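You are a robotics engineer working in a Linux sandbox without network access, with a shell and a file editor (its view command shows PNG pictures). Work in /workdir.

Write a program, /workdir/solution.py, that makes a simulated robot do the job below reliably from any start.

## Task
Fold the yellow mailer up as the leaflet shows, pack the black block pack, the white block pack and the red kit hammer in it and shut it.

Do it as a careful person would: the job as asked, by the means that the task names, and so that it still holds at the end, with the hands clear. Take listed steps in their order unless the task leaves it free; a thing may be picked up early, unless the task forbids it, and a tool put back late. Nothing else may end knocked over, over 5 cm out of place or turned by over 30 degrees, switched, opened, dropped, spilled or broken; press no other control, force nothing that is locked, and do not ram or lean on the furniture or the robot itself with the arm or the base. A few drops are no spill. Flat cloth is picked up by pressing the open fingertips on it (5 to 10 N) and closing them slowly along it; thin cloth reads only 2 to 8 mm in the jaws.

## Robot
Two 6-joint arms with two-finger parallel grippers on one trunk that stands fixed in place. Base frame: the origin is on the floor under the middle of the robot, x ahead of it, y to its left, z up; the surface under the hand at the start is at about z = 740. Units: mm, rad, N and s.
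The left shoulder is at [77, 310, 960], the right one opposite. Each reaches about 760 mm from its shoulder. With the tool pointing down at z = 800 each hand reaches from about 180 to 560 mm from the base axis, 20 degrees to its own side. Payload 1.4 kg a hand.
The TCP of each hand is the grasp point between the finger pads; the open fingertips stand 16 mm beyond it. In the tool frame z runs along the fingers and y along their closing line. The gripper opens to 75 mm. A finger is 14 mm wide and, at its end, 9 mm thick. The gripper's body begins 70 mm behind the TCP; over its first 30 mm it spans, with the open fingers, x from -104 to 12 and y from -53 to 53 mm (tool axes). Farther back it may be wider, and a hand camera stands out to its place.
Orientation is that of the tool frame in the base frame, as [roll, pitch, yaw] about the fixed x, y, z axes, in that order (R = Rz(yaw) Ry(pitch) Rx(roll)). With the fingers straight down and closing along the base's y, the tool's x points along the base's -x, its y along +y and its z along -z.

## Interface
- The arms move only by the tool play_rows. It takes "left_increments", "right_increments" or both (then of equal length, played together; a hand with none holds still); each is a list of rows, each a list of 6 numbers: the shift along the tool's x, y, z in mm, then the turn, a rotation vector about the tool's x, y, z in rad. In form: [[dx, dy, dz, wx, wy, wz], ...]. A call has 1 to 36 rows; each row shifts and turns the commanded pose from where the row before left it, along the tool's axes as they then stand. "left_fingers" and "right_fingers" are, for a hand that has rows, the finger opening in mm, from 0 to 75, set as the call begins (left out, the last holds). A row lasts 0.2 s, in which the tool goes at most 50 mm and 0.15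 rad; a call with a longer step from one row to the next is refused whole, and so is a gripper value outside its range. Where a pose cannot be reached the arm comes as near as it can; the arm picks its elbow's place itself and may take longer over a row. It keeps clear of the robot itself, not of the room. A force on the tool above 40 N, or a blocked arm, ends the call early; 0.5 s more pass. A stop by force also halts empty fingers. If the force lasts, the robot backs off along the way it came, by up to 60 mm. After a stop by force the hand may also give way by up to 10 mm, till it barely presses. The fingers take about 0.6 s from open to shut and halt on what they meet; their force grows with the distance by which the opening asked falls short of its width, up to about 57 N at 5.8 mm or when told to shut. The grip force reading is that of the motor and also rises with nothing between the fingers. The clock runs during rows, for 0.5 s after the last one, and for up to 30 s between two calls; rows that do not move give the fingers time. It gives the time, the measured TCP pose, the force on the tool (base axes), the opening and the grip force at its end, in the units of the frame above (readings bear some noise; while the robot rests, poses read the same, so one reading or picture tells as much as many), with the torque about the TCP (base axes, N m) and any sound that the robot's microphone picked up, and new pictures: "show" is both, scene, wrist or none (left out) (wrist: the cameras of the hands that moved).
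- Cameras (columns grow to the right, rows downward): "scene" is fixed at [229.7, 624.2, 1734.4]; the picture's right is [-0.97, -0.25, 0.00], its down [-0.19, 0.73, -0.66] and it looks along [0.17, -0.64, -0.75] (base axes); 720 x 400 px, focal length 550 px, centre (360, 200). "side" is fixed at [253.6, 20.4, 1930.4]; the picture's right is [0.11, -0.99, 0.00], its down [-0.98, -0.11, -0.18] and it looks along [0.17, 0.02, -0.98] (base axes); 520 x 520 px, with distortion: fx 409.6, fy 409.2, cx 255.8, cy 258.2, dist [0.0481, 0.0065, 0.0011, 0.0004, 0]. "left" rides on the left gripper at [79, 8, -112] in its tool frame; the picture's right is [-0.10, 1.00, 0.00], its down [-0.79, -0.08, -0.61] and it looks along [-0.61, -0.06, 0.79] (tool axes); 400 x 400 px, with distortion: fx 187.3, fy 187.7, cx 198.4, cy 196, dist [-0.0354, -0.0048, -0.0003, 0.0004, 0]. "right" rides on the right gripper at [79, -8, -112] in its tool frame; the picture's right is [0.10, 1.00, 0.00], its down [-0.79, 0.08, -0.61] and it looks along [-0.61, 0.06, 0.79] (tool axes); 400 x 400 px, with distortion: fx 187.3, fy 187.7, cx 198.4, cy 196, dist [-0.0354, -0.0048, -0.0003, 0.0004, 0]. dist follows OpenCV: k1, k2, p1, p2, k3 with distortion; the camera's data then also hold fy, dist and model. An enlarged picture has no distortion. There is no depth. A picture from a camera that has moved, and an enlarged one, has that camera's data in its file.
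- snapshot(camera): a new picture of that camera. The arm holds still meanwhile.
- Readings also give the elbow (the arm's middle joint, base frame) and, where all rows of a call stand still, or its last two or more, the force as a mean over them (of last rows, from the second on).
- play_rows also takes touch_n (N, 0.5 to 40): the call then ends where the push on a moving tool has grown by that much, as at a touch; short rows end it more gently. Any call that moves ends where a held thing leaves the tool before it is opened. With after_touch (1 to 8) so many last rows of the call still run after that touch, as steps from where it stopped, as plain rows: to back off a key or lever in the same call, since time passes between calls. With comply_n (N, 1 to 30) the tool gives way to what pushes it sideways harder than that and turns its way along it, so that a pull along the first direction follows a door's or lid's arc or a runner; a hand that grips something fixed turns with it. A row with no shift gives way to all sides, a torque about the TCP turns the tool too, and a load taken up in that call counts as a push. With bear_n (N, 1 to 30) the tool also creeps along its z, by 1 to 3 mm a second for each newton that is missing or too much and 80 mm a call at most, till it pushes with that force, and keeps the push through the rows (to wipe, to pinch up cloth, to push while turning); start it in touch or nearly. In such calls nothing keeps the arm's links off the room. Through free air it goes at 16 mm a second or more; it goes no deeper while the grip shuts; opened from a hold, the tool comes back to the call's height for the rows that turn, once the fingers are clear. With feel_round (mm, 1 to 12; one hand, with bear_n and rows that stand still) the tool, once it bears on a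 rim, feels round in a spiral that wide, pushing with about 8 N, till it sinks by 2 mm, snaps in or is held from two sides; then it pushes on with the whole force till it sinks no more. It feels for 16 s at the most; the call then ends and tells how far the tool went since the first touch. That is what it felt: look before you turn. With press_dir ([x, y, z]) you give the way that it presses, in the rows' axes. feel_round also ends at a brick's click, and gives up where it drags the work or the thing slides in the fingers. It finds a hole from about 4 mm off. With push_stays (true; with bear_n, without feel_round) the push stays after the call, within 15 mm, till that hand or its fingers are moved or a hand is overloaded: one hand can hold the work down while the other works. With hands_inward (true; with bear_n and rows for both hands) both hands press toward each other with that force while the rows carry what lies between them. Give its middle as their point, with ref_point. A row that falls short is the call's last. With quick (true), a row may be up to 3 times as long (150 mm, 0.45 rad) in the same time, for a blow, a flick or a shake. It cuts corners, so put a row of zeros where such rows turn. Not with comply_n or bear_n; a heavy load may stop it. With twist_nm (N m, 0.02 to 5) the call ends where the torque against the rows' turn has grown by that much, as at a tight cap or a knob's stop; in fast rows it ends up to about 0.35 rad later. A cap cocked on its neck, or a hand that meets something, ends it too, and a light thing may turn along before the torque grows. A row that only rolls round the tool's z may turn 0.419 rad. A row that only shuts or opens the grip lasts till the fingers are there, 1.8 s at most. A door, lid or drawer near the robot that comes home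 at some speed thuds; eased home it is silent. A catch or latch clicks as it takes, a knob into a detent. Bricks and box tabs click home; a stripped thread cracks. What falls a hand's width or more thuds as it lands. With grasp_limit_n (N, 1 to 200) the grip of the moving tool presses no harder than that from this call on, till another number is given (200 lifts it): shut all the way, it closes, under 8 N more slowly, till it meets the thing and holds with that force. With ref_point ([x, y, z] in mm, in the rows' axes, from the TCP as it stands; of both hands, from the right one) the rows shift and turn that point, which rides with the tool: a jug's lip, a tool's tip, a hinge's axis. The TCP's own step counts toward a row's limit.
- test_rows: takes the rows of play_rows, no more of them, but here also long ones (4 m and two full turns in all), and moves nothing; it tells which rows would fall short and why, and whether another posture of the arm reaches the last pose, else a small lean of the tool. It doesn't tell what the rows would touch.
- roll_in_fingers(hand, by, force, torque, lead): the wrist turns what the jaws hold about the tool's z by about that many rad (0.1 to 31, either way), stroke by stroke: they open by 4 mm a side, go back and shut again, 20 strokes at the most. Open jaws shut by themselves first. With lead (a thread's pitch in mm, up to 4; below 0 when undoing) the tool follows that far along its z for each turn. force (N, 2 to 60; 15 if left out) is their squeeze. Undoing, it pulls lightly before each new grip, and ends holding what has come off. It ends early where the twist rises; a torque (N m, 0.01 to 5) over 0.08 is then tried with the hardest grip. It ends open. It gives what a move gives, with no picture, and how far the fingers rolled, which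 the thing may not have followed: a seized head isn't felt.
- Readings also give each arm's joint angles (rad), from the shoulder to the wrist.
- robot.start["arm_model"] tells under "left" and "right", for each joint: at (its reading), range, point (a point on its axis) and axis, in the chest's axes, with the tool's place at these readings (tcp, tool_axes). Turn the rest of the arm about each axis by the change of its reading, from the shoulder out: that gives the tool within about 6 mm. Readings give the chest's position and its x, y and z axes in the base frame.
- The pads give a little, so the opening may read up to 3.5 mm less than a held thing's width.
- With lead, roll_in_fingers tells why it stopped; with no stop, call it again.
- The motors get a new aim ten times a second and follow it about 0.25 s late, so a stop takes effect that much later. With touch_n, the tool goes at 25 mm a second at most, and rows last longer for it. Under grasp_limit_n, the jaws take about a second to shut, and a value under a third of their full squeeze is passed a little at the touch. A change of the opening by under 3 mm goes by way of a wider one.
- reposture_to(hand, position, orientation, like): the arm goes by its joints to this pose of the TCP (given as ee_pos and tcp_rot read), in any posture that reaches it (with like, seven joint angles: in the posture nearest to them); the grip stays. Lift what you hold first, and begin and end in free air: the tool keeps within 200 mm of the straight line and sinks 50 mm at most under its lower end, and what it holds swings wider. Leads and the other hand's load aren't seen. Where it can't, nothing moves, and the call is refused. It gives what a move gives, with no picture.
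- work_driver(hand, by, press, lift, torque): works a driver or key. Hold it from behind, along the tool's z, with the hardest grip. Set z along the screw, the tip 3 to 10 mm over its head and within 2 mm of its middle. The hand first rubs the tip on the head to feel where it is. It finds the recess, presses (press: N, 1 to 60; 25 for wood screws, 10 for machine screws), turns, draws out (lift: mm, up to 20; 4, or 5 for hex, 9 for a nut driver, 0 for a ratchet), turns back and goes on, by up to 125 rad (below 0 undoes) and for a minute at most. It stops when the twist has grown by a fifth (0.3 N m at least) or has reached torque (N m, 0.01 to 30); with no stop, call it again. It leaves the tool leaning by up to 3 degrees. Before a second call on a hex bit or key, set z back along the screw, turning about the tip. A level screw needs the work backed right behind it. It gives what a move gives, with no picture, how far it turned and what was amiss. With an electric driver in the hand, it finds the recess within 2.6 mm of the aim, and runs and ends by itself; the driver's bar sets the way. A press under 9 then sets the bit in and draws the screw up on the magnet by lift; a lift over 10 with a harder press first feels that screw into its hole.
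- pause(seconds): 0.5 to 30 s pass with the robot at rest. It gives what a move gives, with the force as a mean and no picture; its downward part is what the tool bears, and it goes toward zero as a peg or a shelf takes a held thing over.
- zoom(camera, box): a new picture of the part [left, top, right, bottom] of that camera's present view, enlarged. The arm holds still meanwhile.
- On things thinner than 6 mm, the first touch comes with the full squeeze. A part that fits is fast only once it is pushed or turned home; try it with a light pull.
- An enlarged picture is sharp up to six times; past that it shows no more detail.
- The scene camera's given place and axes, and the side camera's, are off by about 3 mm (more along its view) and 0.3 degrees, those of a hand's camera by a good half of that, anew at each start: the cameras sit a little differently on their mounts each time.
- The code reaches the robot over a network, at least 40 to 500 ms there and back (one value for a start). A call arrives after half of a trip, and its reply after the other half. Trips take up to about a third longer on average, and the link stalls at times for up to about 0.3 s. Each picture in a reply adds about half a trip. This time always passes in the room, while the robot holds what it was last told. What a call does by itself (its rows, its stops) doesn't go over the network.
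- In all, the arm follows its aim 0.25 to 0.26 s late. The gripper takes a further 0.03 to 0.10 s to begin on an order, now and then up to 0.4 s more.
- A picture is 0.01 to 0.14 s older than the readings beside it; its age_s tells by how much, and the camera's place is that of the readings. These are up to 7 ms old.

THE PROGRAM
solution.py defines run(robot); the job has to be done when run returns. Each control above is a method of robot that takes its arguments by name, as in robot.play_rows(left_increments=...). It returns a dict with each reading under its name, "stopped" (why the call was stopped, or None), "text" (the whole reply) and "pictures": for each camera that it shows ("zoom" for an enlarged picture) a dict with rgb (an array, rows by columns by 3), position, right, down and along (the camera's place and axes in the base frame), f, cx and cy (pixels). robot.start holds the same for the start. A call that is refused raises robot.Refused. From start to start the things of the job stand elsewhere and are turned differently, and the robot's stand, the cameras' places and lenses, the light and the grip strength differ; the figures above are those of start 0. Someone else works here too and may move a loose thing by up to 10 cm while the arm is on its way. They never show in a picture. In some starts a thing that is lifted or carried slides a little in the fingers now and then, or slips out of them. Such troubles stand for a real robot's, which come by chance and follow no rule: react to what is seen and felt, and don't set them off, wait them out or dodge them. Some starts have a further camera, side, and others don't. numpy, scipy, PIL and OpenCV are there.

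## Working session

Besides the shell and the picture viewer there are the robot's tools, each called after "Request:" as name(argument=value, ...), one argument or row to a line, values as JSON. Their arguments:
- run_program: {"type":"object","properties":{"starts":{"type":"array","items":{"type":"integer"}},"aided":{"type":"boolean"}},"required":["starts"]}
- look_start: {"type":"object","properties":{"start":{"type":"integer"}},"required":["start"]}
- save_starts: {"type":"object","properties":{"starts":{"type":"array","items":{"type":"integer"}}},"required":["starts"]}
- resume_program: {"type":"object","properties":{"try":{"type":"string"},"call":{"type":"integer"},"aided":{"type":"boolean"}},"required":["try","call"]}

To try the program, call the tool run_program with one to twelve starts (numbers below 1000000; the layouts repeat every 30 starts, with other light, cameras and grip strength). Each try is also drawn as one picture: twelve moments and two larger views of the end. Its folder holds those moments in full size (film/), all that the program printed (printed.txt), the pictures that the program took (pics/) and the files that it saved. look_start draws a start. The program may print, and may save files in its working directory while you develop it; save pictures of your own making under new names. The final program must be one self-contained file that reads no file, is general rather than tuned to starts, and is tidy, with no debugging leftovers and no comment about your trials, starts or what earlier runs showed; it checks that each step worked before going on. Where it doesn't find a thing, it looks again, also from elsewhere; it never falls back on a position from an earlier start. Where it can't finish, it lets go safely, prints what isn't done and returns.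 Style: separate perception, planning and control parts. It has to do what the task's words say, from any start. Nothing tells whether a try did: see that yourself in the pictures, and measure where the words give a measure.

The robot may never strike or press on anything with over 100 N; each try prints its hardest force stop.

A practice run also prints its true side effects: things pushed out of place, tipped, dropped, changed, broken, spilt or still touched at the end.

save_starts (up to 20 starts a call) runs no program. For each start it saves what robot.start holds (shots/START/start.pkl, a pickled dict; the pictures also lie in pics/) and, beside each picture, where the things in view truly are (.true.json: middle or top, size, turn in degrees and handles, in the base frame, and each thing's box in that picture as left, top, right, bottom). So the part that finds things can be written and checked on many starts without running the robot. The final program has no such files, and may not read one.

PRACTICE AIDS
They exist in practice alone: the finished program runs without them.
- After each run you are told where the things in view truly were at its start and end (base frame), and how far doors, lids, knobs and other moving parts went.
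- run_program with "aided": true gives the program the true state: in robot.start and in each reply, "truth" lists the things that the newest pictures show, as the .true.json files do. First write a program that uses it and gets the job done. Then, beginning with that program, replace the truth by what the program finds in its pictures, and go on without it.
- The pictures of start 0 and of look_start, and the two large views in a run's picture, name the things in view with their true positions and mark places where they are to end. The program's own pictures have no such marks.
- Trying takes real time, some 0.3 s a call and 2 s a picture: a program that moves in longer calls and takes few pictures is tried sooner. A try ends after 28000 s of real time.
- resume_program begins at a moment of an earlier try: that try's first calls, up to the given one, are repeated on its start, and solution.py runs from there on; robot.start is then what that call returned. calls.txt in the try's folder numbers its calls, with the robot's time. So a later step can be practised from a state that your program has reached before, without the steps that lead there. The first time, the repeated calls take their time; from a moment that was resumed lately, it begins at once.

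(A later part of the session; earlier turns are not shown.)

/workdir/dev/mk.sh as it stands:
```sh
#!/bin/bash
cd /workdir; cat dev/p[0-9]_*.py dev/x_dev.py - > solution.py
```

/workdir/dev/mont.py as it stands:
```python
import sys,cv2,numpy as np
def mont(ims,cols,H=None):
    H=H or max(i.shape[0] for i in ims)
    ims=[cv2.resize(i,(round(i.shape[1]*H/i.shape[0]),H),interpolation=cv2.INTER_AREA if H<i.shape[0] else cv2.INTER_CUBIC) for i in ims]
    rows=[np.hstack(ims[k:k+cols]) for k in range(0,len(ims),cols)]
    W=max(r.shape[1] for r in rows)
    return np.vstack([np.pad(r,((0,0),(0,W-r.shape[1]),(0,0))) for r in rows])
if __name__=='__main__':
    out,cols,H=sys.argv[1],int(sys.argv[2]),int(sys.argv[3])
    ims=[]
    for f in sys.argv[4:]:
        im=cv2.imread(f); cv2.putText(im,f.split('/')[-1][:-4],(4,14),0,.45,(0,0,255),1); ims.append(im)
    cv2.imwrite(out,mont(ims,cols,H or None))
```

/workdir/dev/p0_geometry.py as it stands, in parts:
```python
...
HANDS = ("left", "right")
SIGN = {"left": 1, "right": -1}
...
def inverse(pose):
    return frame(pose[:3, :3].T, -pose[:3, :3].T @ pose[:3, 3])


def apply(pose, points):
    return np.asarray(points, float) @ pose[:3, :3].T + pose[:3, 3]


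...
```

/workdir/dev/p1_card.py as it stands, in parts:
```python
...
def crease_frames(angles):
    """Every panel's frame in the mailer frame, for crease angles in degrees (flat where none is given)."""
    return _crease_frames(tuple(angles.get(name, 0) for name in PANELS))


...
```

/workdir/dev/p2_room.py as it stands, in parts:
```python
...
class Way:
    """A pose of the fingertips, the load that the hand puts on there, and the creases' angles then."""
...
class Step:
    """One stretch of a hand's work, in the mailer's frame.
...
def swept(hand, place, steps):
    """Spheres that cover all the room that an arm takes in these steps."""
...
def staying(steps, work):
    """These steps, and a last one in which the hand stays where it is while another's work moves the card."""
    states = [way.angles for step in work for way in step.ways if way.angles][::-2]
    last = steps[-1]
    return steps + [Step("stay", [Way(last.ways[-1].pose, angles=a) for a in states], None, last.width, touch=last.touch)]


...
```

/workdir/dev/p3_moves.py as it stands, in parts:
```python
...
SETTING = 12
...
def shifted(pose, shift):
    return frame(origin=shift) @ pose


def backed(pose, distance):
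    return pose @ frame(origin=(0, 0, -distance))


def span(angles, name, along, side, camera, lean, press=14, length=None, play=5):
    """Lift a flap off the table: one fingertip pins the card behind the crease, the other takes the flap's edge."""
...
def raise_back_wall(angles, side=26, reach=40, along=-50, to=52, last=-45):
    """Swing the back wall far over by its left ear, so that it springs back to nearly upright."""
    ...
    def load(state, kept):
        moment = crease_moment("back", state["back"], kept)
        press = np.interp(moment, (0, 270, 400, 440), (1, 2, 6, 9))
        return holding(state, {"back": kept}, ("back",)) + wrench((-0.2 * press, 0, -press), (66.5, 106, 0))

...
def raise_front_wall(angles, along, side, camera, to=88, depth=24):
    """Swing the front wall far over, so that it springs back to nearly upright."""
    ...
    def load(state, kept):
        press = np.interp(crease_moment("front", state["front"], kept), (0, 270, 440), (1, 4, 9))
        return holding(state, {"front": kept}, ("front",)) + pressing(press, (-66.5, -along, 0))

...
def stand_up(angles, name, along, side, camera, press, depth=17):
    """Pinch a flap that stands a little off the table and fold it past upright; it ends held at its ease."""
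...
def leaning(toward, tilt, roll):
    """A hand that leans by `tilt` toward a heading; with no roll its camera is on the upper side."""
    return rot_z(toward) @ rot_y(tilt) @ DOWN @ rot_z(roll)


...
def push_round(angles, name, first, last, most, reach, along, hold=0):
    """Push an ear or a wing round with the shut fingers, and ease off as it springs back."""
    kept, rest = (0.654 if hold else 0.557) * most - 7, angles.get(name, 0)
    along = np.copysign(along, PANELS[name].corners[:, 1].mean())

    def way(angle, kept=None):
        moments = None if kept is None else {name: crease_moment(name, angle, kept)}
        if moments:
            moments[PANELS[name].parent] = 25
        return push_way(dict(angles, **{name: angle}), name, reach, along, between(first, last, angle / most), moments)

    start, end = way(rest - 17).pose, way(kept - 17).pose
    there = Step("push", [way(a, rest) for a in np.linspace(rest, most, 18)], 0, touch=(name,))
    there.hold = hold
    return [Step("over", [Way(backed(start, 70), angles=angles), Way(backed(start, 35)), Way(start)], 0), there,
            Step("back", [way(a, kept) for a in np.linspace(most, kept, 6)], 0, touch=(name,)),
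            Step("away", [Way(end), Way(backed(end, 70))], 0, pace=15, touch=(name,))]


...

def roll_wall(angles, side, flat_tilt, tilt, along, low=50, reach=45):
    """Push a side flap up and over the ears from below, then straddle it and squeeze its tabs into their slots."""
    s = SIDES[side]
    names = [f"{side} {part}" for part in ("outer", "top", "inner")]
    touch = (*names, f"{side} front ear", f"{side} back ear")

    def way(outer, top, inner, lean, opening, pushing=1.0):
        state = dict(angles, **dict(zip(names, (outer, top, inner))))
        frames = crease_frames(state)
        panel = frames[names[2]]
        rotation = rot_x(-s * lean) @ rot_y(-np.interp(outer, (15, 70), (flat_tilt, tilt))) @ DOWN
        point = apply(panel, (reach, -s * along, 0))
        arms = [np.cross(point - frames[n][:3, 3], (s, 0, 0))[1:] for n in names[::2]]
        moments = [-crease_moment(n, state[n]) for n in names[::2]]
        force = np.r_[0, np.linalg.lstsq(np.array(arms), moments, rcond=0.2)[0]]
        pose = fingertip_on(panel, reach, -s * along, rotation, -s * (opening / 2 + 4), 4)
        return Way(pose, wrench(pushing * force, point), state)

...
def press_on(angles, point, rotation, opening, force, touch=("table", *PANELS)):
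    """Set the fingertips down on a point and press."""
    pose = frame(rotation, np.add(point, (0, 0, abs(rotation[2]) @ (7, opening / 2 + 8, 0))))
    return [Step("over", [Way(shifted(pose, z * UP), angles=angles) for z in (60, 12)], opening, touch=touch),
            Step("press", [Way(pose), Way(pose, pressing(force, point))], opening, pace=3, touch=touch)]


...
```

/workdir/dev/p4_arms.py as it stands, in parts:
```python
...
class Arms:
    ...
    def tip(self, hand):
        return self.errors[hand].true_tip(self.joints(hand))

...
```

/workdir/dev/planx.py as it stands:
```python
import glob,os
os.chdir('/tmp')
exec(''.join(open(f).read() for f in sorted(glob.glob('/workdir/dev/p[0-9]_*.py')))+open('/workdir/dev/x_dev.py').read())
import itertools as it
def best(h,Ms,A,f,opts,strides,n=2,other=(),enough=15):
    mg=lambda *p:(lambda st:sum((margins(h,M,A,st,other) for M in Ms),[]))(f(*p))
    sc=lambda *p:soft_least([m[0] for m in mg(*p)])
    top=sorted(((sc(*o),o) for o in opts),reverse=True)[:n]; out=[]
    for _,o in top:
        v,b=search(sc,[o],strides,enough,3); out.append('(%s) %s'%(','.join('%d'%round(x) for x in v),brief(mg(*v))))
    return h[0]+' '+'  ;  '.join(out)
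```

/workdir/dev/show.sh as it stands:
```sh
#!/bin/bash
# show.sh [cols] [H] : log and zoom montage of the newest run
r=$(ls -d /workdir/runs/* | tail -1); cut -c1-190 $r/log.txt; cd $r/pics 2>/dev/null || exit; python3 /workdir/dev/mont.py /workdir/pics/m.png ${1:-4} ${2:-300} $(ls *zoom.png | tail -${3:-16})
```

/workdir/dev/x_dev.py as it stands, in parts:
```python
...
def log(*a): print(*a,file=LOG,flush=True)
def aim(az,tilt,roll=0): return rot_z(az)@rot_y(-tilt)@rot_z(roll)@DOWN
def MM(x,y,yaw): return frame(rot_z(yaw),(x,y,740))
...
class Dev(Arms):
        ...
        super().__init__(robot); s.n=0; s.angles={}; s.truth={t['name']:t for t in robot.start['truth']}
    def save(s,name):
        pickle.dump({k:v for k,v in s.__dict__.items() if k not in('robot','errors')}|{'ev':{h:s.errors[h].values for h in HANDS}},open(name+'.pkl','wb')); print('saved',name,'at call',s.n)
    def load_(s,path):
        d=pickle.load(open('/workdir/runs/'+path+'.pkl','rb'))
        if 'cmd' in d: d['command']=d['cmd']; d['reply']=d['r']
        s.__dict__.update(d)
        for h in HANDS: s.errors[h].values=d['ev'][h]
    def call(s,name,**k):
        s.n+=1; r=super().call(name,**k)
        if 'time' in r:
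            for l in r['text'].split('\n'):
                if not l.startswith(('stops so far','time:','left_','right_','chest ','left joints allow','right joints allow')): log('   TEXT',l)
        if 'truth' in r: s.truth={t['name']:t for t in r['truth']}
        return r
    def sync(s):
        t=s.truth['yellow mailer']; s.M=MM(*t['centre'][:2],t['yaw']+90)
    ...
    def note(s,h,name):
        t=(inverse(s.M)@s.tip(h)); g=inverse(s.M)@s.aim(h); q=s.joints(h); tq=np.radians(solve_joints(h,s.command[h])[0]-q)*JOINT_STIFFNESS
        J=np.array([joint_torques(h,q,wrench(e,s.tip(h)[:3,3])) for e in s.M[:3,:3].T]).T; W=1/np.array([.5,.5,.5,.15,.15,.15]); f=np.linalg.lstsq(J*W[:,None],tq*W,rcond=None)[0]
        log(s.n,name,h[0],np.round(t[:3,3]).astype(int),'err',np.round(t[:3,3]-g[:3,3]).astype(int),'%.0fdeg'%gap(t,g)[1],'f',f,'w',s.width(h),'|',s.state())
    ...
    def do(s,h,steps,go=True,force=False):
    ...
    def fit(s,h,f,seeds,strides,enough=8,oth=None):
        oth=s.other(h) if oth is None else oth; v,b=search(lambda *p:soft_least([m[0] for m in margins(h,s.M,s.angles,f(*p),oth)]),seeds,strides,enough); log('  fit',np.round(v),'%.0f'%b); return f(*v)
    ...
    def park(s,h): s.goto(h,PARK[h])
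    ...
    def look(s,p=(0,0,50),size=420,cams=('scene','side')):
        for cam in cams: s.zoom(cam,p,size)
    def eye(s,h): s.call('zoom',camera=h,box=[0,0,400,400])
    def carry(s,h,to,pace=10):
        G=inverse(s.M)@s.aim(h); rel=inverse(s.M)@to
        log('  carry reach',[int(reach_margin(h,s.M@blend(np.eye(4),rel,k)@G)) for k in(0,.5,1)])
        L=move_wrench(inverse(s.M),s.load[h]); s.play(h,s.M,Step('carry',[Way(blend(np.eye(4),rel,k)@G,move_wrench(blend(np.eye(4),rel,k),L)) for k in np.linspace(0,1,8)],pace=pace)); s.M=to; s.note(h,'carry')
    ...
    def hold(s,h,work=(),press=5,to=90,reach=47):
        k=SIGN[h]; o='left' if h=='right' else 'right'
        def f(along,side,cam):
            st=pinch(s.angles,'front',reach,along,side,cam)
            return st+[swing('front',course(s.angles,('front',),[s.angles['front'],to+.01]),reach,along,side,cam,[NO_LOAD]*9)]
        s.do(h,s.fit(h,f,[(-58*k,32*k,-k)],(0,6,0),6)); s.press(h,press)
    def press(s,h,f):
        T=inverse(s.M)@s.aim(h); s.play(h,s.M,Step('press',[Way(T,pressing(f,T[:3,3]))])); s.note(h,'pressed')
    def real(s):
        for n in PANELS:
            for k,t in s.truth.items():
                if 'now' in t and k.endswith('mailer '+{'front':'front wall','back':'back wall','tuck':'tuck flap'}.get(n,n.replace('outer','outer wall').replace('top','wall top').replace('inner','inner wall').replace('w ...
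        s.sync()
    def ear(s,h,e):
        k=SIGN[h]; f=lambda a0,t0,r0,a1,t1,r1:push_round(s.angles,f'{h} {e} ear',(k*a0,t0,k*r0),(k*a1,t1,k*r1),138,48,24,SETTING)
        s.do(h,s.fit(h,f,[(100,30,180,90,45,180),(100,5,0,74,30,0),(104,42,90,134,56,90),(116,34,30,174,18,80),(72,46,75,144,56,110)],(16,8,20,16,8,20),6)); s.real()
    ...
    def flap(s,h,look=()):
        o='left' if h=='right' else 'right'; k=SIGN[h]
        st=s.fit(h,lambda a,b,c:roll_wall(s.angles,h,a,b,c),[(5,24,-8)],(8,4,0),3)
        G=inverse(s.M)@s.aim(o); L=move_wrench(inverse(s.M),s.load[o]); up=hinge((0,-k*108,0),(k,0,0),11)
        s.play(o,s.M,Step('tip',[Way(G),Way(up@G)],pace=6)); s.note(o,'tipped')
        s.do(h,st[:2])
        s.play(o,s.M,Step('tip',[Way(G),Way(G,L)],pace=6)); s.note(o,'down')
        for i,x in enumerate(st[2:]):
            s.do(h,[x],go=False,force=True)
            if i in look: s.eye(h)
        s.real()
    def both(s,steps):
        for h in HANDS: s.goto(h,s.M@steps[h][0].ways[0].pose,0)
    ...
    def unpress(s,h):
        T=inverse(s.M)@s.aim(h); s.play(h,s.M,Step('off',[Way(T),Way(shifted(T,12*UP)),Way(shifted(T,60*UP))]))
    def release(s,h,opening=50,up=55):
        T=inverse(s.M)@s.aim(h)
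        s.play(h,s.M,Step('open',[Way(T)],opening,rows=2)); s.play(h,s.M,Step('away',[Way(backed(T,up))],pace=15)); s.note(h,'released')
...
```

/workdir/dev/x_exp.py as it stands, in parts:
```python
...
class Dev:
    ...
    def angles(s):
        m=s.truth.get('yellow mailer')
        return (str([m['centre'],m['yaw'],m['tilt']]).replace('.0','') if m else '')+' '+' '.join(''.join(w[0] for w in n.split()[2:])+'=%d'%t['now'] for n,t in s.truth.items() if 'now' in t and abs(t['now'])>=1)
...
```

```bash
cd /workdir; for r in 040 047 049; do echo == $r; sed -n '/^def run(robot)/,$p' runs/${r}_start0/solution.py; done; grep -l carried.pkl runs/*/ -r 2>/dev/null | head; ls runs/*/carried.pkl
```

```text
== 040
def run(robot):
    d=Dev(robot); d.load_('005_start0/cal'); d.sync(); e='left back ear'
    d.drag('right',(410,-220))
    d.do('right',span({},'front',30,-15,-1,42)); d.sync()
    st=lift_front_wall(d.angles,30,15,1); st[-1].ways+=[Way(jaws(crease_frames({'front':a})['front'],54.2,30,0,15,1),angles={'front':a}) for a in(80,62)]
    d.do('right',st); d.carry('right',MM(415,-235,28)); d.release('right'); d.sync(); d.angles['front']=48; d.park('right'); d.save('carried')
    d.do('left',raise_front_wall(d.angles,-50,35,-1)); d.release('left'); d.sync(); d.angles['front']=78; d.park('left'); d.save('front')
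    d.do('right',span(d.angles,e,-35,-15,1,52)); d.park('right'); d.sync(); d.save('spanned')
    d.do('left',raise_back_wall(d.angles,to=52)); d.release('left'); d.park('left'); d.look(); d.save('back')
== 047
def run(robot):
    d=Dev(robot); d.load_('040_start0/carried'); d.sync(); e='left back ear'
    log([k for k,t in d.truth.items() if 'now' in t])
    d.do('left',raise_front_wall(d.angles,-50,35,-1)); d.release('left'); d.real(); d.park('left')
    d.do('right',span(d.angles,e,-35,-15,1,62)); d.real()
    d.do('right',stand_up(d.angles,e,-28,-15,1,0.5,20)); d.release('right'); d.park('right'); d.real()
    d.do('left',raise_back_wall(d.angles)); d.release('left'); d.real(); log(d.angles); d.park('left'); d.save('walls')
    d.hold('left','front',[(-50,35,-1),(-50,35,1)],press=1,to=90); d.sync(); d.carry('left',MM(400,-240,-10)); d.press('left',5); d.real(); d.save('held')
    for e in('back','front'): d.ear('right',e); d.real()
    d.park('right'); d.look(); d.save('right_ears')
== 049
def run(robot):
    d=Dev(robot); d.load_('040_start0/carried'); d.sync(); e='left back ear'
    d.do('left',raise_front_wall(d.angles,-50,35,-1)); d.release('left'); d.real(); d.park('left')
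    d.do('right',span(d.angles,e,-35,-15,1,62)); d.real()
    d.do('right',stand_up(d.angles,e,-28,-15,1,0.5,20)); d.release('right'); d.real()
    w=raise_back_wall(d.angles)
    d.do('right',d.fit('right',lambda a,t:staying(press_on(d.angles,(0,-215,2.8),leaning(a,t,0),50,9),w),[(-138,20)],(16,8),6,swept('left',d.M,w))[:-1]); d.real()
    d.do('left',raise_back_wall(d.angles)); d.release('left'); d.real(); d.unpress('right'); d.park('right'); d.note('right','parked')
    d.hold('left',press=1); d.sync(); d.carry('left',MM(400,-240,-10),5); d.press('left',5); d.real()
    for e in('back','front'): d.ear('right',e)
    d.press('left',0); d.release('left'); d.park('left'); d.real()
    d.hold('right'); d.real()
    for e in('back','front'): d.ear('left',e)
    log(d.angles); d.save('ears')
    d.flap('left',(2,4,6,8)); d.park('left'); d.look(); d.save('left_flap')
runs/036_start0/carried.pkl
runs/040_start0/carried.pkl
```

```bash
cd /workdir
dev/mk.sh <<'E'
def run(robot):
    d=Dev(robot); d.load_('040_start0/carried'); d.sync(); e='left back ear'
    d.do('left',raise_front_wall(d.angles,-50,35,-1)); d.release('left'); d.real(); d.park('left')
    d.do('right',span(d.angles,e,-35,-15,1,62)); d.real()
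    d.do('right',stand_up(d.angles,e,-28,-15,1,0.5,20)); d.release('right'); d.real()
    w=raise_back_wall(d.angles)
    d.do('right',d.fit('right',lambda a,t:staying(press_on(d.angles,(0,-215,2.8),leaning(a,t,0),50,9),w),[(-138,20)],(16,8),6,swept('left',d.M,w))[:-1]); d.real()
    d.do('left',raise_back_wall(d.angles)); d.release('left'); d.real(); d.unpress('right'); d.park('right'); d.note('right','parked'); d.save('walls')
    d.hold('left',press=1); d.sync(); d.carry('left',MM(400,-240,-10),5); d.press('left',5); d.real()
    for e in('back','front'): d.ear('right',e)
    d.press('left',0); d.release('left'); d.park('left'); d.real()
    d.hold('right',to=88); d.real()
    for e in('back','front'): d.ear('left',e)
    log({k:v for k,v in d.angles.items() if abs(v)>2}); d.save('ears')
    d.flap('left',(4,6,8)); d.park('left'); d.look(); d.save('left_flap'); log({k:v for k,v in d.angles.items() if abs(v)>2})
E
```

```text
(no output)
```

Request:
resume_program(
  try="040_start0",
  call=48,
  aided=true,
)

```text
start 0: the program crashed; ended at 354 s after 73 calls; force stops 0; side effects: kitbox front is still touched; picture: runs/052_start0/film.png
truly, at the start (base frame, mm): yellow mailer middle [382.0, -214.0, 741.0], turned -98.0 degrees; black block pack middle [414.0, 159.0, 756.0], turned -121.0 degrees; yellow mailer inside top [386.0, -214.0, 743.0], turned -98.0 degrees; white block pack middle [490.0, 122.0, 756.0], turned -118.0 degrees; red kit hammer middle [605.0, 65.0, 756.0], turned -26.0 degrees; black two-by-six brick middle [374.0, 441.0, 746.0], turned -91.0 degrees; black two-by-six brick middle [324.0, 438.0, 746.0], turned 92.0 degrees; yellow two-by-two brick middle [423.0, 453.0, 746.0], turned 95.0 degrees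; white base plate middle [380.0, 579.0, 742.0], turned -88.0 degrees; black two-by-four brick middle [426.0, 395.0, 746.0], turned 86.0 degrees; yellow mailer front wall middle [282.0, -200.0, 741.0], turned to 0.0 degrees (shut 90.0, open 0.0); black two-by-four brick middle [374.0, 364.0, 746.0], turned 88.0 degrees; black two-by-four brick middle [324.0, 362.0, 746.0], turned -90.0 degrees; yellow mailer left front ear middle [302.0, -66.0, 741.0], turned to -0.0 degrees (shut 90.0, open 0.0); yellow mailer left outer wall middle [403.0, -71.0, 741.0], turned to 0.0 degrees (shut 90.0, open 0.0); black two-by-four brick middle [420.0, 329.0, 746.0], turned -88.0 degrees
truly, at the end (base frame, mm): yellow mailer middle [404.0, -240.0, 741.0], turned -100.0 degrees; black block pack middle [414.0, 159.0, 756.0], turned -121.0 degrees; yellow mailer inside top [408.0, -241.0, 743.0], turned -100.0 degrees; white block pack middle [490.0, 122.0, 756.0], turned -117.0 degrees; red kit hammer middle [605.0, 66.0, 756.0], turned -26.0 degrees; yellow mailer right front ear middle [348.0, -338.0, 777.0], turned to 87.3 degrees (shut 90.0, open 0.0); yellow mailer front wall middle [338.0, -228.0, 777.0], turned to 88.0 degrees (shut 90.0, open 0.0); yellow mailer right outer wall middle [379.0, -382.0, 742.0], turned to 0.1 degrees (shut 90.0, open 0.0); yellow mailer right back ear middle [430.0, -353.0, 782.0], turned to 87.4 degrees (shut 90.0, open 0.0); yellow mailer right wall top middle [372.0, -420.0, 742.0], turned to -0.2 degrees (shut 90.0, open 0.0); yellow mailer back wall middle [478.0, -253.0, 776.0], turned to 76.2 degrees (shut 90.0, open 0.0); yellow mailer right inner wall middle [365.0, -458.0, 742.0], turned to 0.1 degrees (shut 90.0, open 0.0);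 yellow mailer lid middle [501.0, -257.0, 874.0], turned to 0.6 degrees (shut 90.0, open 0.0); yellow mailer right lid wing middle [479.0, -379.0, 875.0], turned to 0.1 degrees (shut 90.0, open 0.0); yellow mailer left front ear middle [354.0, -95.0, 775.0], turned to -13.3 degrees (shut 90.0, open 0.0); yellow mailer left outer wall middle [430.0, -98.0, 742.0], turned to 0.3 degrees (shut 90.0, open 0.0)
truly, parts that move: yellow mailer front wall turns from 90 (shut) to 0 (open) degrees: 0 at the start, 0 to 148.5 on the way, 88 at the end; yellow mailer left front ear turns from 90 (shut) to 0 (open) degrees: -0 at the start, -28.5 to -0 on the way, -13.3 at the end; yellow mailer left outer wall turns from 90 (shut) to 0 (open) degrees: 0 at the start, 0 to 2.6 on the way, 0.3 at the end; yellow mailer right front ear turns from 90 (shut) to 0 (open) degrees: 0 at the start, -28.5 to 146.3 on the way, 87.3 at the end; yellow mailer right wall top turns from 90 (shut) to 0 (open) degrees: -0 at the start, -0.3 to 2.9 on the way, -0.2 at the end; yellow mailer right inner wall turns from 90 (shut) to 0 (open) degrees: -0 at the start, -0 to 4.5 on the way, 0.1 at the end; yellow mailer right outer wall turns from 90 (shut) to 0 (open) degrees: 0 at the start, -10 to 0.2 on the way, 0.1 at the end; yellow mailer left wall top turns from 90 (shut) to 0 (open) degrees: -0 at the start, -0 to -0 on the way, -0 at the end
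saved walls at call 91
Traceback (most recent call last):
  File "solution.py", line 1029, in run
    for e in('back','front'): d.ear('left',e)
                              ~~~~~^^^^^^^^^^
  File "solution.py", line 980, in ear
    s.do(h,s.fit(h,f,[(100,30,180,90,45,180),(100,5,0,74,30,0),(104,42,90,134,56,90),(116,34,30,174,18,80),(72,46,75,144,56,110)],(16,8,20,16,8,20),6)); s.real()
    ~~~~^^^^^^^^^^^^^^^^^^^^^^^^^^^^^^^^^^^^^^^^^^^^^^^^^^^^^^^^^^^^^^^^^^^^^^^^^^^^^^^^^^^^^^^^^^^^^^^^^^^^^^^^^^^^^^^^^^^^^^^^^^^^^^^^^^^^^^^^^^^^^^^
  File "solution.py", line 927, in do
    if min(o)[0]<-3 and not force: raise RuntimeError('plan')
                                   ^^^^^^^^^^^^^^^^^^^^^^^^^^
RuntimeError: plan
```

```bash
cd /workdir; cut -c1-150 runs/052_start0/log.txt | tail -22; tail -5 runs/052_start0/calls.txt | cut -c1-100
```

```text
94 down l [-68  59  51] err [0 1 3] 0deg f [ 0.  -0.6 -0.9] w 36.3 | [434, -252, 741, 25, 0] 
95 close l [-68  58  51] err [0 0 3] 0deg f [ 0.  -0.3 -0.7] w 2.2 | [436, -251, 742, 25, 0] 
96 swing l [-66  57  51] err [ 0 -1  3] 1deg f [-0.1 -0.1 -0.6] w 2.2 | [436, -251, 742, 25, 0] bw=81
97 pressed l [-67  59  50] err [0 1 2] 0deg f [-0.  -0.2 -1.5] w 2.2 | [436, -251, 742, 25, 0] 
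  carry reach [27, 49, 53]
98 carry l [-68  55  48] err [ 1 -2  0] 1deg f [-0.3  0.4 -0.5] w 2.2 | [403, -242, 742, -9, 0] bw=75
99 pressed l [-68  57  48] err [ 1  0 -1] 1deg f [-0.5  0.4 -4.4] w 2.2 | [403, -242, 742, -9, 0] 
  fit [ 98.  39.  68. 150.  56.  90.] 4
103 push r [ 34 -72  32] err [-3  3 -1] 1deg f [ 1.4  1.9 -1.6] w 0.0 | [401, -241, 741, -10, 0] rbe=146 bw=82
104 back r [  27 -119   37] err [-1  2  1] 0deg f [-0.3 -0.6  0.2] w 0.0 | [401, -241, 741, -10, 0] rbe=88 bw=76
  fit [108.  41.  10.  74.  30.   0.] 7
109 push r [-36 -74  24] err [-9  3 -2] 2deg f [-0.1  0.7 -0. ] w 0.0 | [402, -240, 741, -10, 0] rfe=146
110 back r [ -22 -119   26] err [-1  1  0] 0deg f [ 0.1 -0.4  0.4] w 0.0 | [402, -240, 741, -10, 0] rfe=87
112 pressed l [-71  58  49] err [0 1 0] 1deg f [-0.2 -0.1 -0.1] w 2.2 | [402, -239, 742, -10, 0] 
114 released l [-72  87  90] err [-1  2 -5] 0deg f [-0.2  0.4  1.3] w 49.3 | [402, -239, 741, -10, 0] 
  fit [ 58 -32   1] 9
118 down r [-67 -57  50] err [0 1 2] 0deg f [ 0.3  0.3 -1.9] w 35.9 | [402, -239, 741, -10, 0] 
119 close r [-67 -56  50] err [0 2 2] 0deg f [ 0.1 -0.2 -0.8] w 2.4 | [404, -240, 742, -10, 0] 
120 swing r [-66 -57  50] err [2 1 2] 0deg f [ 0.2  0.2 -1.6] w 2.4 | [404, -240, 742, -10, 0] 
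121 pressed r [-68 -58  49] err [0 0 1] 0deg f [ 0.1  0.3 -6. ] w 2.4 | [404, -240, 741, -10, 0] 
  fit [120.  34.  90. 134.  56.  90.] -5
  plan -4 left back ear@over | 5 left back ear@push
117 348.5 s play_rows
118 350.1 s play_rows
119 352.1 s play_rows
120 353.2 s play_rows
121 354.4 s play_rows
```

```bash
cd /workdir; python3 - <<'E'
import re
s=open('dev/x_dev.py').read()
s=s.replace("""        if 'truth' in r: s.truth={t['name']:t for t in r['truth']}
""","""        if 'truth' in r: s.truth={t['name']:t for t in r['truth']}
        if 'time' in r: s.save('a%d'%s.n,True)
""")
s=s.replace("""    def save(s,name):
        pickle.dump({k:v for k,v in s.__dict__.items() if k not in('robot','errors')}|{'ev':{h:s.errors[h].values for h in HANDS}},open(name+'.pkl','wb')); print('saved',name,'at call',s.n)""",
"""    def save(s,name,quiet=False):
        os.makedirs('/tmp/auto',exist_ok=True)
        pickle.dump({k:v for k,v in s.__dict__.items() if k not in('robot','errors')+(('cams',) if quiet else ())}|{'ev':{h:s.errors[h].values for h in HANDS},'reply':dict(s.reply,pictures={})},open(name+'.pkl','wb'))
        if not quiet: print('saved',name,'at call',s.n)""")
s=s.replace("        os.makedirs('/tmp/auto',exist_ok=True)\n","")
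s=s.replace("        if 'cmd' in d:","        if 'cams' not in d: d['cams']=pickle.load(open('/workdir/runs/040_start0/carried.pkl','rb'))['cams']\n        if 'cmd' in d:")
open('dev/x_dev.py','w').write(s)
E
python3 - <<'E'
exec(open('/workdir/dev/planx.py').read())
d=pickle.load(open('/workdir/runs/052_start0/walls.pkl','rb')); A=d['angles']; print({k:round(v) for k,v in A.items() if abs(v)>2})
A.update({'back':76,'front':88,'right back ear':87,'right front ear':87})
M=MM(404,-240,-10)
for h,e in (('left','back'),):
  k=SIGN[h]; f=lambda a0,t0,r0,a1,t1,r1:push_round(A,f'{h} {e} ear',(k*a0,t0,k*r0),(k*a1,t1,k*r1),138,48,24,SETTING)
  print(best(h,[M],A,f,[(100,30,180,90,45,180),(100,5,0,74,30,0),(104,42,90,134,56,90),(116,34,30,174,18,80),(72,46,75,144,56,110)],(16,8,20,16,8,20),5))
E
```

```text
{'front': 88, 'back': 92, 'left front ear': -13, 'left back ear': -6, 'right front ear': -13}
l (120,34,90,134,56,90) -4 left back ear@over | 5 left back ear@push  ;  (104,52,65,158,50,100) 2 left back ear@over | 5 table@push  ;  (116,34,260,90,45,180) -5 left back ear@over | 4 reach@over  ;  (132,25,60,106,46,40) -4 left back ear@over | 5 left back ear@push  ;  (104,56,75,144,56,110) 1 left back ear@over | 6 left back ear@push
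```

```bash
cd /workdir; python3 - <<'E'
s=open('dev/p3_moves.py').read()
s=s.replace("""    return [Step("over", [Way(backed(start, 70), angles=angles), Way(backed(start, 35)), Way(start)], 0), there,""",
"""    beside = shifted(start, 26 * crease_frames(angles)[name][:3, 0])
    return [Step("over", [Way(backed(beside, 60), angles=angles), Way(backed(beside, 30)), Way(beside), Way(start)], 0), there,""")
open('dev/p3_moves.py','w').write(s)
E
python3 - <<'E'
exec(open('/workdir/dev/planx.py').read())
A={'back':76,'front':88,'right back ear':87,'right front ear':87,'left front ear':-13,'left back ear':-6}
M=MM(404,-240,-10)
for h,e in (('left','back'),('left','front'),('right','back'),('right','front')):
  k=SIGN[h]; A2=dict(A,**{f'{h} {e} ear':-13}); f=lambda a0,t0,r0,a1,t1,r1:push_round(A2,f'{h} {e} ear',(k*a0,t0,k*r0),(k*a1,t1,k*r1),138,48,24,SETTING)
  print(best(h,[M],A2,f,[(100,30,180,90,45,180),(100,5,0,74,30,0),(104,42,90,134,56,90),(116,34,30,174,18,80),(72,46,75,144,56,110)],(16,8,20,16,8,20),2))
E
dev/mk.sh <<'E'
def run(robot):
    d=Dev(robot); d.load_('052_start0/walls'); d.real()
    d.hold('left',press=1); d.sync(); d.carry('left',MM(400,-240,-10),5); d.press('left',5); d.real()
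    for e in('back','front'): d.ear('right',e)
    d.press('left',0); d.release('left'); d.park('left'); d.real()
    d.hold('right',to=88); d.real()
    for e in('back','front'): d.ear('left',e)
    log({k:v for k,v in d.angles.items() if abs(v)>2}); d.save('ears')
    d.flap('left',(4,6,8)); d.park('left'); d.look(); d.save('left_flap'); log({k:v for k,v in d.angles.items() if abs(v)>2})
E
```

```text
l (168,48,95,134,56,90) -4 left back ear@over | 6 left back ear@push  ;  (116,34,40,158,34,100) -3 left back ear@over | 5 left back ear@push
l (140,52,200,94,47,180) 10 left front ear@push | 11 left front ear@back  ;  (136,48,70,102,32,90) 9 left front ear@push | 10 reach@over
r (116,34,40,174,18,80) -3 right back ear@over | 5 right back ear@push  ;  (96,34,85,118,68,90) 0 right back ear@over | 4 reach@over
r (112,41,30,78,30,0) 9 right front ear@push | 10 right front ear@over  ;  (116,36,180,102,41,170) 4 right front ear@over | 6 right front ear@push
```

Request:
resume_program(
  try="052_start0",
  call=91,
  aided=true,
)

```text
start 0: the program crashed; ended at 452 s after 60 calls; force stops 1, the hardest at 40 N; side effects: kitbox front is still touched; picture: runs/053_start0/film.png
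truly, at the start (base frame, mm): yellow mailer middle [382.0, -214.0, 741.0], turned -98.0 degrees; black block pack middle [414.0, 159.0, 756.0], turned -121.0 degrees; yellow mailer inside top [386.0, -214.0, 743.0], turned -98.0 degrees; white block pack middle [490.0, 122.0, 756.0], turned -118.0 degrees; red kit hammer middle [605.0, 65.0, 756.0], turned -26.0 degrees; black two-by-six brick middle [374.0, 441.0, 746.0], turned -91.0 degrees; black two-by-six brick middle [324.0, 438.0, 746.0], turned 92.0 degrees; yellow two-by-two brick middle [423.0, 453.0, 746.0], turned 95.0 degrees; white base plate middle [380.0, 579.0, 742.0], turned -88.0 degrees; black two-by-four brick middle [426.0, 395.0, 746.0], turned 86.0 degrees; yellow mailer front wall middle [282.0, -200.0, 741.0], turned to 0.0 degrees (shut 90.0, open 0.0); black two-by-four brick middle [374.0, 364.0, 746.0], turned 88.0 degrees; black two-by-four brick middle [324.0, 362.0, 746.0], turned -90.0 degrees; yellow mailer left front ear middle [302.0, -66.0, 741.0], turned to -0.0 degrees (shut 90.0, open 0.0); yellow mailer left outer wall middle [403.0, -71.0, 741.0], turned to 0.0 degrees (shut 90.0, open 0.0); black two-by-four brick middle [420.0, 329.0, 746.0], turned -88.0 degrees
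truly, at the end (base frame, mm): yellow mailer middle [413.0, -189.0, 794.0], turned -98.0 degrees; black block pack middle [414.0, 159.0, 756.0], turned -121.0 degrees; yellow mailer inside top [417.0, -191.0, 795.0], turned -98.0 degrees; white block pack middle [490.0, 122.0, 756.0], turned -118.0 degrees; red kit hammer middle [605.0, 66.0, 756.0], turned -26.0 degrees; yellow mailer right front ear middle [360.0, -294.0, 775.0], turned to 86.7 degrees (shut 90.0, open 0.0); yellow mailer front wall middle [342.0, -197.0, 825.0], turned to 86.2 degrees (shut 90.0, open 0.0); yellow mailer right outer wall middle [395.0, -319.0, 742.0], turned to 27.4 degrees (shut 90.0, open 0.0); yellow mailer right back ear middle [447.0, -310.0, 780.0], turned to 85.1 degrees (shut 90.0, open 0.0); yellow mailer right wall top middle [390.0, -358.0, 741.0], turned to 0.7 degrees (shut 90.0, open 0.0); yellow mailer right inner wall middle [385.0, -396.0, 742.0], turned to 0.7 degrees (shut 90.0, open 0.0); yellow mailer back wall middle [489.0, -216.0, 823.0], turned to 70.2 degrees (shut 90.0, open 0.0); yellow mailer left front ear middle [385.0, -108.0, 876.0], turned to 86.4 degrees (shut 90.0, open 0.0); yellow mailer left inner wall middle [436.0, -13.0, 922.0], turned to 4.7 degrees (shut 90.0, open 0.0); yellow mailer right lid wing middle [502.0, -373.0, 849.0], turned to 0.4 degrees (shut 90.0, open 0.0); yellow mailer lid middle [516.0, -264.0, 906.0], turned to 0.1 degrees (shut 90.0, open 0.0)
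truly, parts that move: yellow mailer front wall turns from 90 (shut) to 0 (open) degrees: 0 at the start, 0 to 148.8 on the way, 86.2 at the end; yellow mailer left front ear turns from 90 (shut) to 0 (open) degrees: -0 at the start, -29.9 to 144.8 on the way, 86.4 at the end; yellow mailer left outer wall turns from 90 (shut) to 0 (open) degrees: 0 at the start, -2.2 to 91.1 on the way, 90.5 at the end; yellow mailer right front ear turns from 90 (shut) to 0 (open) degrees: 0 at the start, -29.9 to 147.1 on the way, 86.7 at the end; yellow mailer right wall top turns from 90 (shut) to 0 (open) degrees: -0 at the start, -0.2 to 2.6 on the way, 0.7 at the end; yellow mailer right inner wall turns from 90 (shut) to 0 (open) degrees: -0 at the start, -0 to 4 on the way, 0.7 at the end; yellow mailer right outer wall turns from 90 (shut) to 0 (open) degrees: 0 at the start, -8.8 to 27.4 on the way, 27.4 at the end; yellow mailer left wall top turns from 90 (shut) to 0 (open) degrees: -0 at the start, -9.5 to 8.3 on the way, 6.5 at the end
saved ears at call 133
Traceback (most recent call last):
  File "solution.py", line 1029, in run
    d.flap('left',(4,6,8)); d.park('left'); d.look(); d.save('left_flap'); log({k:v for k,v in d.angles.items() if abs(v)>2})
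                            ~~~~~~^^^^^^^^
  File "solution.py", line 954, in park
    def park(s,h): s.goto(h,PARK[h])
                   ~~~~~~^^^^^^^^^^^
  File "solution.py", line 948, in goto
    s.glide(h,best[1],opening); s.resync(h)
    ~~~~~~~^^^^^^^^^^^^^^^^^^^
  File "solution.py", line 883, in glide
    self.send({hand: poses}, **({} if opening is None else {hand + "_fingers": float(opening)}))
    ~~~~~~~~~^^^^^^^^^^^^^^^^^^^^^^^^^^^^^^^^^^^^^^^^^^^^^^^^^^^^^^^^^^^^^^^^^^^^^^^^^^^^^^^^^^^
  File "solution.py", line 858, in send
    raise Trouble(stopped)
<run_path>.Trouble: stopped in row 15 (right hand): the force on the tool passed its limit at 40 N (the readings are from after the stop); the commanded pose is now the measured one
```

```bash
cd /workdir; dev/show.sh 3 400 | tail -26
```

```text
118 down r [-67 -58  51] err [1 0 2] 0deg f [ 0.3  0.7 -2.3] w 35.9 | [399, -240, 741, -10, 0] 
119 close r [-68 -57  51] err [-1  1  2] 0deg f [ 0.5  0.6 -2.5] w 3.0 | [400, -241, 742, -10, 0] 
120 swing r [-68 -58  50] err [0 0 2] 0deg f [ 0.5  0.7 -2.4] w 3.0 | [400, -241, 742, -10, 0] 
121 pressed r [-68 -59  50] err [ 0 -1  2] 0deg f [ 0.4  0.9 -7.2] w 3.0 | [400, -241, 742, -10, 0] 
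  fit [112.  37.  82. 134.  56.  90.] -2
  plan -1 left back ear@over | 4 reach@over
125 push l [32 73 31] err [-5 -1 -2] 1deg f [ 2.  -2.9 -2.3] w 0.0 | [400, -241, 741, -11, 0] lbe=130 bw=69
126 back l [ 23 123  29] err [-4  1 -7] 1deg f [-0.6  1.2  1.5] w 0.0 | [400, -241, 741, -11, 0] lbe=78
  fit [100.  30. 240.  90.  53. 180.] 6
131 push l [-39  77  22] err [-12   0  -4] 2deg f [-0.2 -2.1 -1.3] w 0.0 | [402, -243, 741, -11, 0] lfe=144
132 back l [-23 120  24] err [-3  0 -3] 1deg f [-0.   0.5  0.8] w 0.0 | [402, -242, 741, -11, 0] lfe=91
{'front': 88.3, 'back': 76.4, 'left front ear': 86.3, 'left back ear': 77.0, 'right front ear': 87.7, 'right back ear': 86.0}
  fit [29. 26. -8.] 2
134 tipped r [-71 -69  59] err [ 0 -1  2] 1deg f [ 0.4  1.3 -1.8] w 3.0 | [400, -243, 760, -10, 10] lfe=86 row=9
137 under l [ -9 229  16] err [-1  3  0] 0deg f [ 1.1 -2.  -1.4] w 0.0 | [400, -243, 760, -10, 10] 
138 down r [-71 -57  50] err [-1  1  2] 0deg f [ 0.3  0.4 -6.8] w 3.0 | [401, -239, 743, -11, 1] liw=6 lwt=7 low=14
139 lift l [ -8 154 109] err [ 0 12 -6] 3deg f [ 0.4 -3.9 -0.4] w 0.0 | [402, -242, 742, -11, 0] liw=-11 lwt=-9 low=77 lfe=88 lbe=84
140 spread l [ -4 149 105] err [ 4 30  5] 5deg f [ 3.2 -9.8 -7.3] w 57.3 | [404, -246, 741, -12, 0] liw=-18 lwt=-5 low=90 lfe=95 lbe=90
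141 roll l [ -1 134 118] err [ 7 43 44] 6deg f [  6.5 -12.2 -18.6] w 57.1 | [405, -249, 741, -12, 0] liw=-13 lwt=4 lbe=92 lfe=116
142 roll l [ -2 127 120] err [ 6 38 62] 5deg f [  7.5 -11.1 -22.8] w 50.9 | [405, -249, 741, -12, 0] liw=-11 lwt=7
143 roll l [ -1 121 122] err [ 7 30 76] 3deg f [  8.1  -9.5 -24.6] w 40.5 | [405, -249, 741, -12, 0] liw=-9
145 roll l [  0 113 124] err [ 8 18 87] 3deg f [  8.5  -7.7 -25.6] w 25.7 | [405, -249, 742, -12, 0] liw=-7 lfe=113
  plan 3 left outer@squeeze | 16 reach@squeeze
146 squeeze l [  1 103 124] err [ 9 -2 95] 5deg f [  9.6  -6.9 -23.9] w 0.1 | [405, -249, 741, -12, 0] lwt=4 lfe=105
148 let go l [  1 117 123] err [ 9 12 95] 4deg f [  9.6  -7.7 -24.7] w 35.6 | [405, -249, 741, -12, 0] lwt=8 lfe=109
   TEXT stopped in row 15 (right hand): the force on the tool passed its limit at 40 N (the readings are from after the stop); the commanded pose is now the measured one
```

View /workdir/pics/m.png

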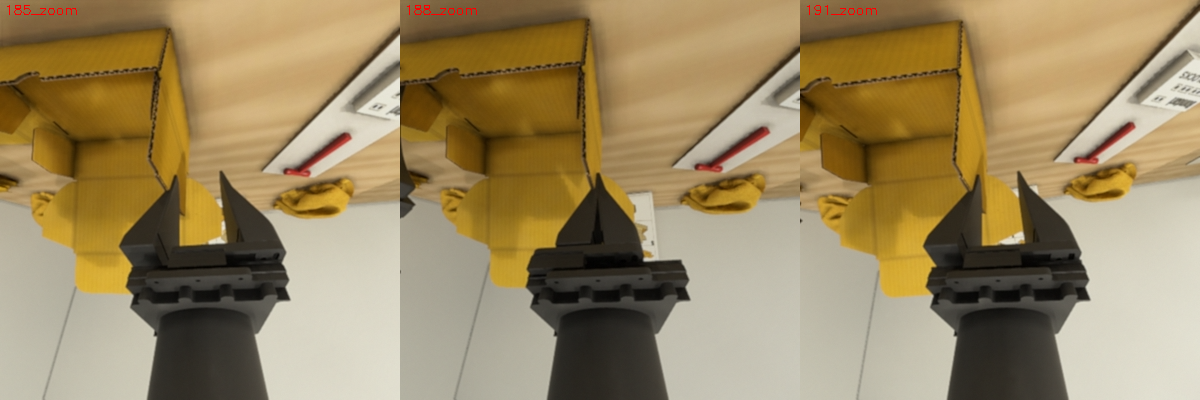

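```bash
cd /workdir; python3 - <<'E'
s=open('dev/p3_moves.py').read()
s=s.replace("def roll_wall(angles, side, flat_tilt, tilt, along, low=50, reach=45):","def roll_wall(angles, side, flat_tilt, tilt, along, low=50):")
s=s.replace("""        point = apply(panel, (reach, -s * along, 0))
        arms =""","""        reach = np.interp(outer + top + inner, (115, 180), (55, 45))
        point = apply(panel, (reach, -s * along, 0))
        arms =""")
open('dev/p3_moves.py','w').write(s)
s=open('dev/x_dev.py').read()
s=s.replace("""            if i in look: s.eye(h)
""","""            if i in look: s.eye(h)
            if abs((inverse(s.M)@s.tip(h))[2,3]-(inverse(s.M)@s.aim(h))[2,3])>32: s.look(size=300); raise RuntimeError('stuck')
""")
open('dev/x_dev.py','w').write(s)
E
dev/mk.sh <<'E'
def run(robot):
    d=Dev(robot); d.load_('053_start0/ears'); d.last={}; d.real()
    d.flap('left',(2,4,6)); d.park('left'); d.look(); d.save('left_flap'); log({k:v for k,v in d.angles.items() if abs(v)>2})
E
```

```text
(no output)
```

Request:
resume_program(
  try="053_start0",
  call=133,
  aided=true,
)

```text
start 0: the program crashed; ended at 441 s after 14 calls; force stops 0; side effects: kitbox front is still touched; kitbox left inner is still touched; picture: runs/054_start0/film.png
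truly, at the start (base frame, mm): yellow mailer middle [382.0, -214.0, 741.0], turned -98.0 degrees; black block pack middle [414.0, 159.0, 756.0], turned -121.0 degrees; yellow mailer inside top [386.0, -214.0, 743.0], turned -98.0 degrees; white block pack middle [490.0, 122.0, 756.0], turned -118.0 degrees; red kit hammer middle [605.0, 65.0, 756.0], turned -26.0 degrees; black two-by-six brick middle [374.0, 441.0, 746.0], turned -91.0 degrees; black two-by-six brick middle [324.0, 438.0, 746.0], turned 92.0 degrees; yellow two-by-two brick middle [423.0, 453.0, 746.0], turned 95.0 degrees; white base plate middle [380.0, 579.0, 742.0], turned -88.0 degrees; black two-by-four brick middle [426.0, 395.0, 746.0], turned 86.0 degrees; yellow mailer front wall middle [282.0, -200.0, 741.0], turned to 0.0 degrees (shut 90.0, open 0.0); black two-by-four brick middle [374.0, 364.0, 746.0], turned 88.0 degrees; black two-by-four brick middle [324.0, 362.0, 746.0], turned -90.0 degrees; yellow mailer left front ear middle [302.0, -66.0, 741.0], turned to -0.0 degrees (shut 90.0, open 0.0); yellow mailer left outer wall middle [403.0, -71.0, 741.0], turned to 0.0 degrees (shut 90.0, open 0.0); black two-by-four brick middle [420.0, 329.0, 746.0], turned -88.0 degrees
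truly, at the end (base frame, mm): yellow mailer middle [403.0, -242.0, 741.0], turned -101.0 degrees; black block pack middle [414.0, 159.0, 756.0], turned -121.0 degrees; yellow mailer inside top [407.0, -243.0, 743.0], turned -101.0 degrees; white block pack middle [490.0, 122.0, 756.0], turned -118.0 degrees; red kit hammer middle [605.0, 66.0, 756.0], turned -26.0 degrees; yellow mailer left inner wall middle [415.0, -175.0, 822.0], turned to 32.3 degrees (shut 90.0, open 0.0); yellow mailer left wall top middle [422.0, -139.0, 815.0], turned to 48.8 degrees (shut 90.0, open 0.0); yellow mailer right front ear middle [346.0, -340.0, 777.0], turned to 86.8 degrees (shut 90.0, open 0.0); yellow mailer left outer wall middle [423.0, -136.0, 777.0], turned to 90.4 degrees (shut 90.0, open 0.0); yellow mailer front wall middle [336.0, -230.0, 777.0], turned to 87.8 degrees (shut 90.0, open 0.0); yellow mailer left front ear middle [385.0, -132.0, 777.0], turned to 90.4 degrees (shut 90.0, open 0.0); yellow mailer left back ear middle [468.0, -152.0, 783.0], turned to 97.1 degrees (shut 90.0, open 0.0); yellow mailer right outer wall middle [376.0, -384.0, 742.0], turned to 0.6 degrees (shut 90.0, open 0.0); yellow mailer right back ear middle [429.0, -357.0, 783.0], turned to 84.2 degrees (shut 90.0, open 0.0); yellow mailer left lid wing middle [529.0, -140.0, 873.0], turned to 0.2 degrees (shut 90.0, open 0.0); yellow mailer back wall middle [478.0, -257.0, 776.0], turned to 73.2 degrees (shut 90.0, open 0.0)
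truly, parts that move: yellow mailer front wall turns from 90 (shut) to 0 (open) degrees: 0 at the start, 0 to 89.9 on the way, 87.8 at the end; yellow mailer left front ear turns from 90 (shut) to 0 (open) degrees: -0 at the start, -14.2 to 146 on the way, 90.4 at the end; yellow mailer left outer wall turns from 90 (shut) to 0 (open) degrees: 0 at the start, -2.2 to 90.4 on the way, 90.4 at the end; yellow mailer left back ear turns from 90 (shut) to 0 (open) degrees: -6 at the start, -6 to 130.8 on the way, 97.1 at the end; yellow mailer left lid wing turns from 90 (shut) to 0 (open) degrees: 0.3 at the start, 0.2 to 0.3 on the way, 0.2 at the end; yellow mailer left inner wall turns from 90 (shut) to 0 (open) degrees: -0 at the start, -0.4 to 32.3 on the way, 32.3 at the end; yellow mailer left wall top turns from 90 (shut) to 0 (open) degrees: 0 at the start, -0.6 to 51.7 on the way, 48.8 at the end; yellow mailer lid turns from 90 (shut) to 0 (open) degrees: 1.3 at the start, 0.6 to 1.3 on the way, 0.6 at the end
Traceback (most recent call last):
  File "solution.py", line 1025, in run
    d.flap('left',(2,4,6)); d.park('left'); d.look(); d.save('left_flap'); log({k:v for k,v in d.angles.items() if abs(v)>2})
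    ~~~~~~^^^^^^^^^^^^^^^^
  File "solution.py", line 1000, in flap
    if abs((inverse(s.M)@s.tip(h))[2,3]-(inverse(s.M)@s.aim(h))[2,3])>32: s.look(size=300); raise RuntimeError('stuck')
                                                                                            ^^^^^^^^^^^^^^^^^^^^^^^^^^^
RuntimeError: stuck
```

```bash
cd /workdir; dev/show.sh 3 400 | tail -26
```

```text
  fit [-3. 26. -8.] 2
134 tipped r [-71 -68  58] err [0 0 1] 1deg f [ 0.3  0.8 -1.2] w 2.2 | [401, -244, 760, -10, 10] rfe=86 fw=87 lfe=87 lbe=77 row=10 rbe=84 bw=72
137 under l [ -9 236  17] err [-1  2  1] 0deg f [ 0.2 -0.7 -0.6] w 0.0 | [402, -244, 760, -10, 10] low=-2
138 down r [-70 -58  50] err [1 0 2] 0deg f [ 0.2  0.7 -7. ] w 2.2 | [403, -242, 742, -11, 0] liw=4 lwt=5 low=10
139 lift l [ -9 139 125] err [-1 -1  1] 1deg f [ 0.3 -1.  -0.1] w 0.0 | [403, -242, 742, -11, 0] liw=6 lwt=7 low=73 lbe=83
140 spread l [ -9 109 117] err [-1 -6 12] 2deg f [ 1.2 -1.9 -3.1] w 57.9 | [403, -242, 742, -11, 0] liw=12 lwt=13 low=90 lfe=90 lbe=91
141 roll l [-7 78 87] err [  1 -12  13] 3deg f [ 0.7 -0.2 -4.1] w 58.0 | [403, -242, 741, -11, 0] liw=20 lwt=51 low=88 lbe=93
143 roll l [-5 76 85] err [  3 -13  28] 4deg f [ 2.2 -1.4 -8.9] w 52.0 | [403, -242, 741, -11, 0] liw=25 lwt=49 low=90 lbe=97
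144 roll l [-5 79 82] err [  3 -11  36] 4deg f [  3.   -1.7 -11.3] w 41.4 | [403, -242, 741, -11, 0] liw=32
```

```bash
cd /workdir; ls runs | tail -2; ls runs/054_start0/pics | head
```

```text
053_start0
054_start0
185_zoom.json
185_zoom.png
188_zoom.json
188_zoom.png
189_zoom.json
189_zoom.png
190_zoom.json
190_zoom.png
```

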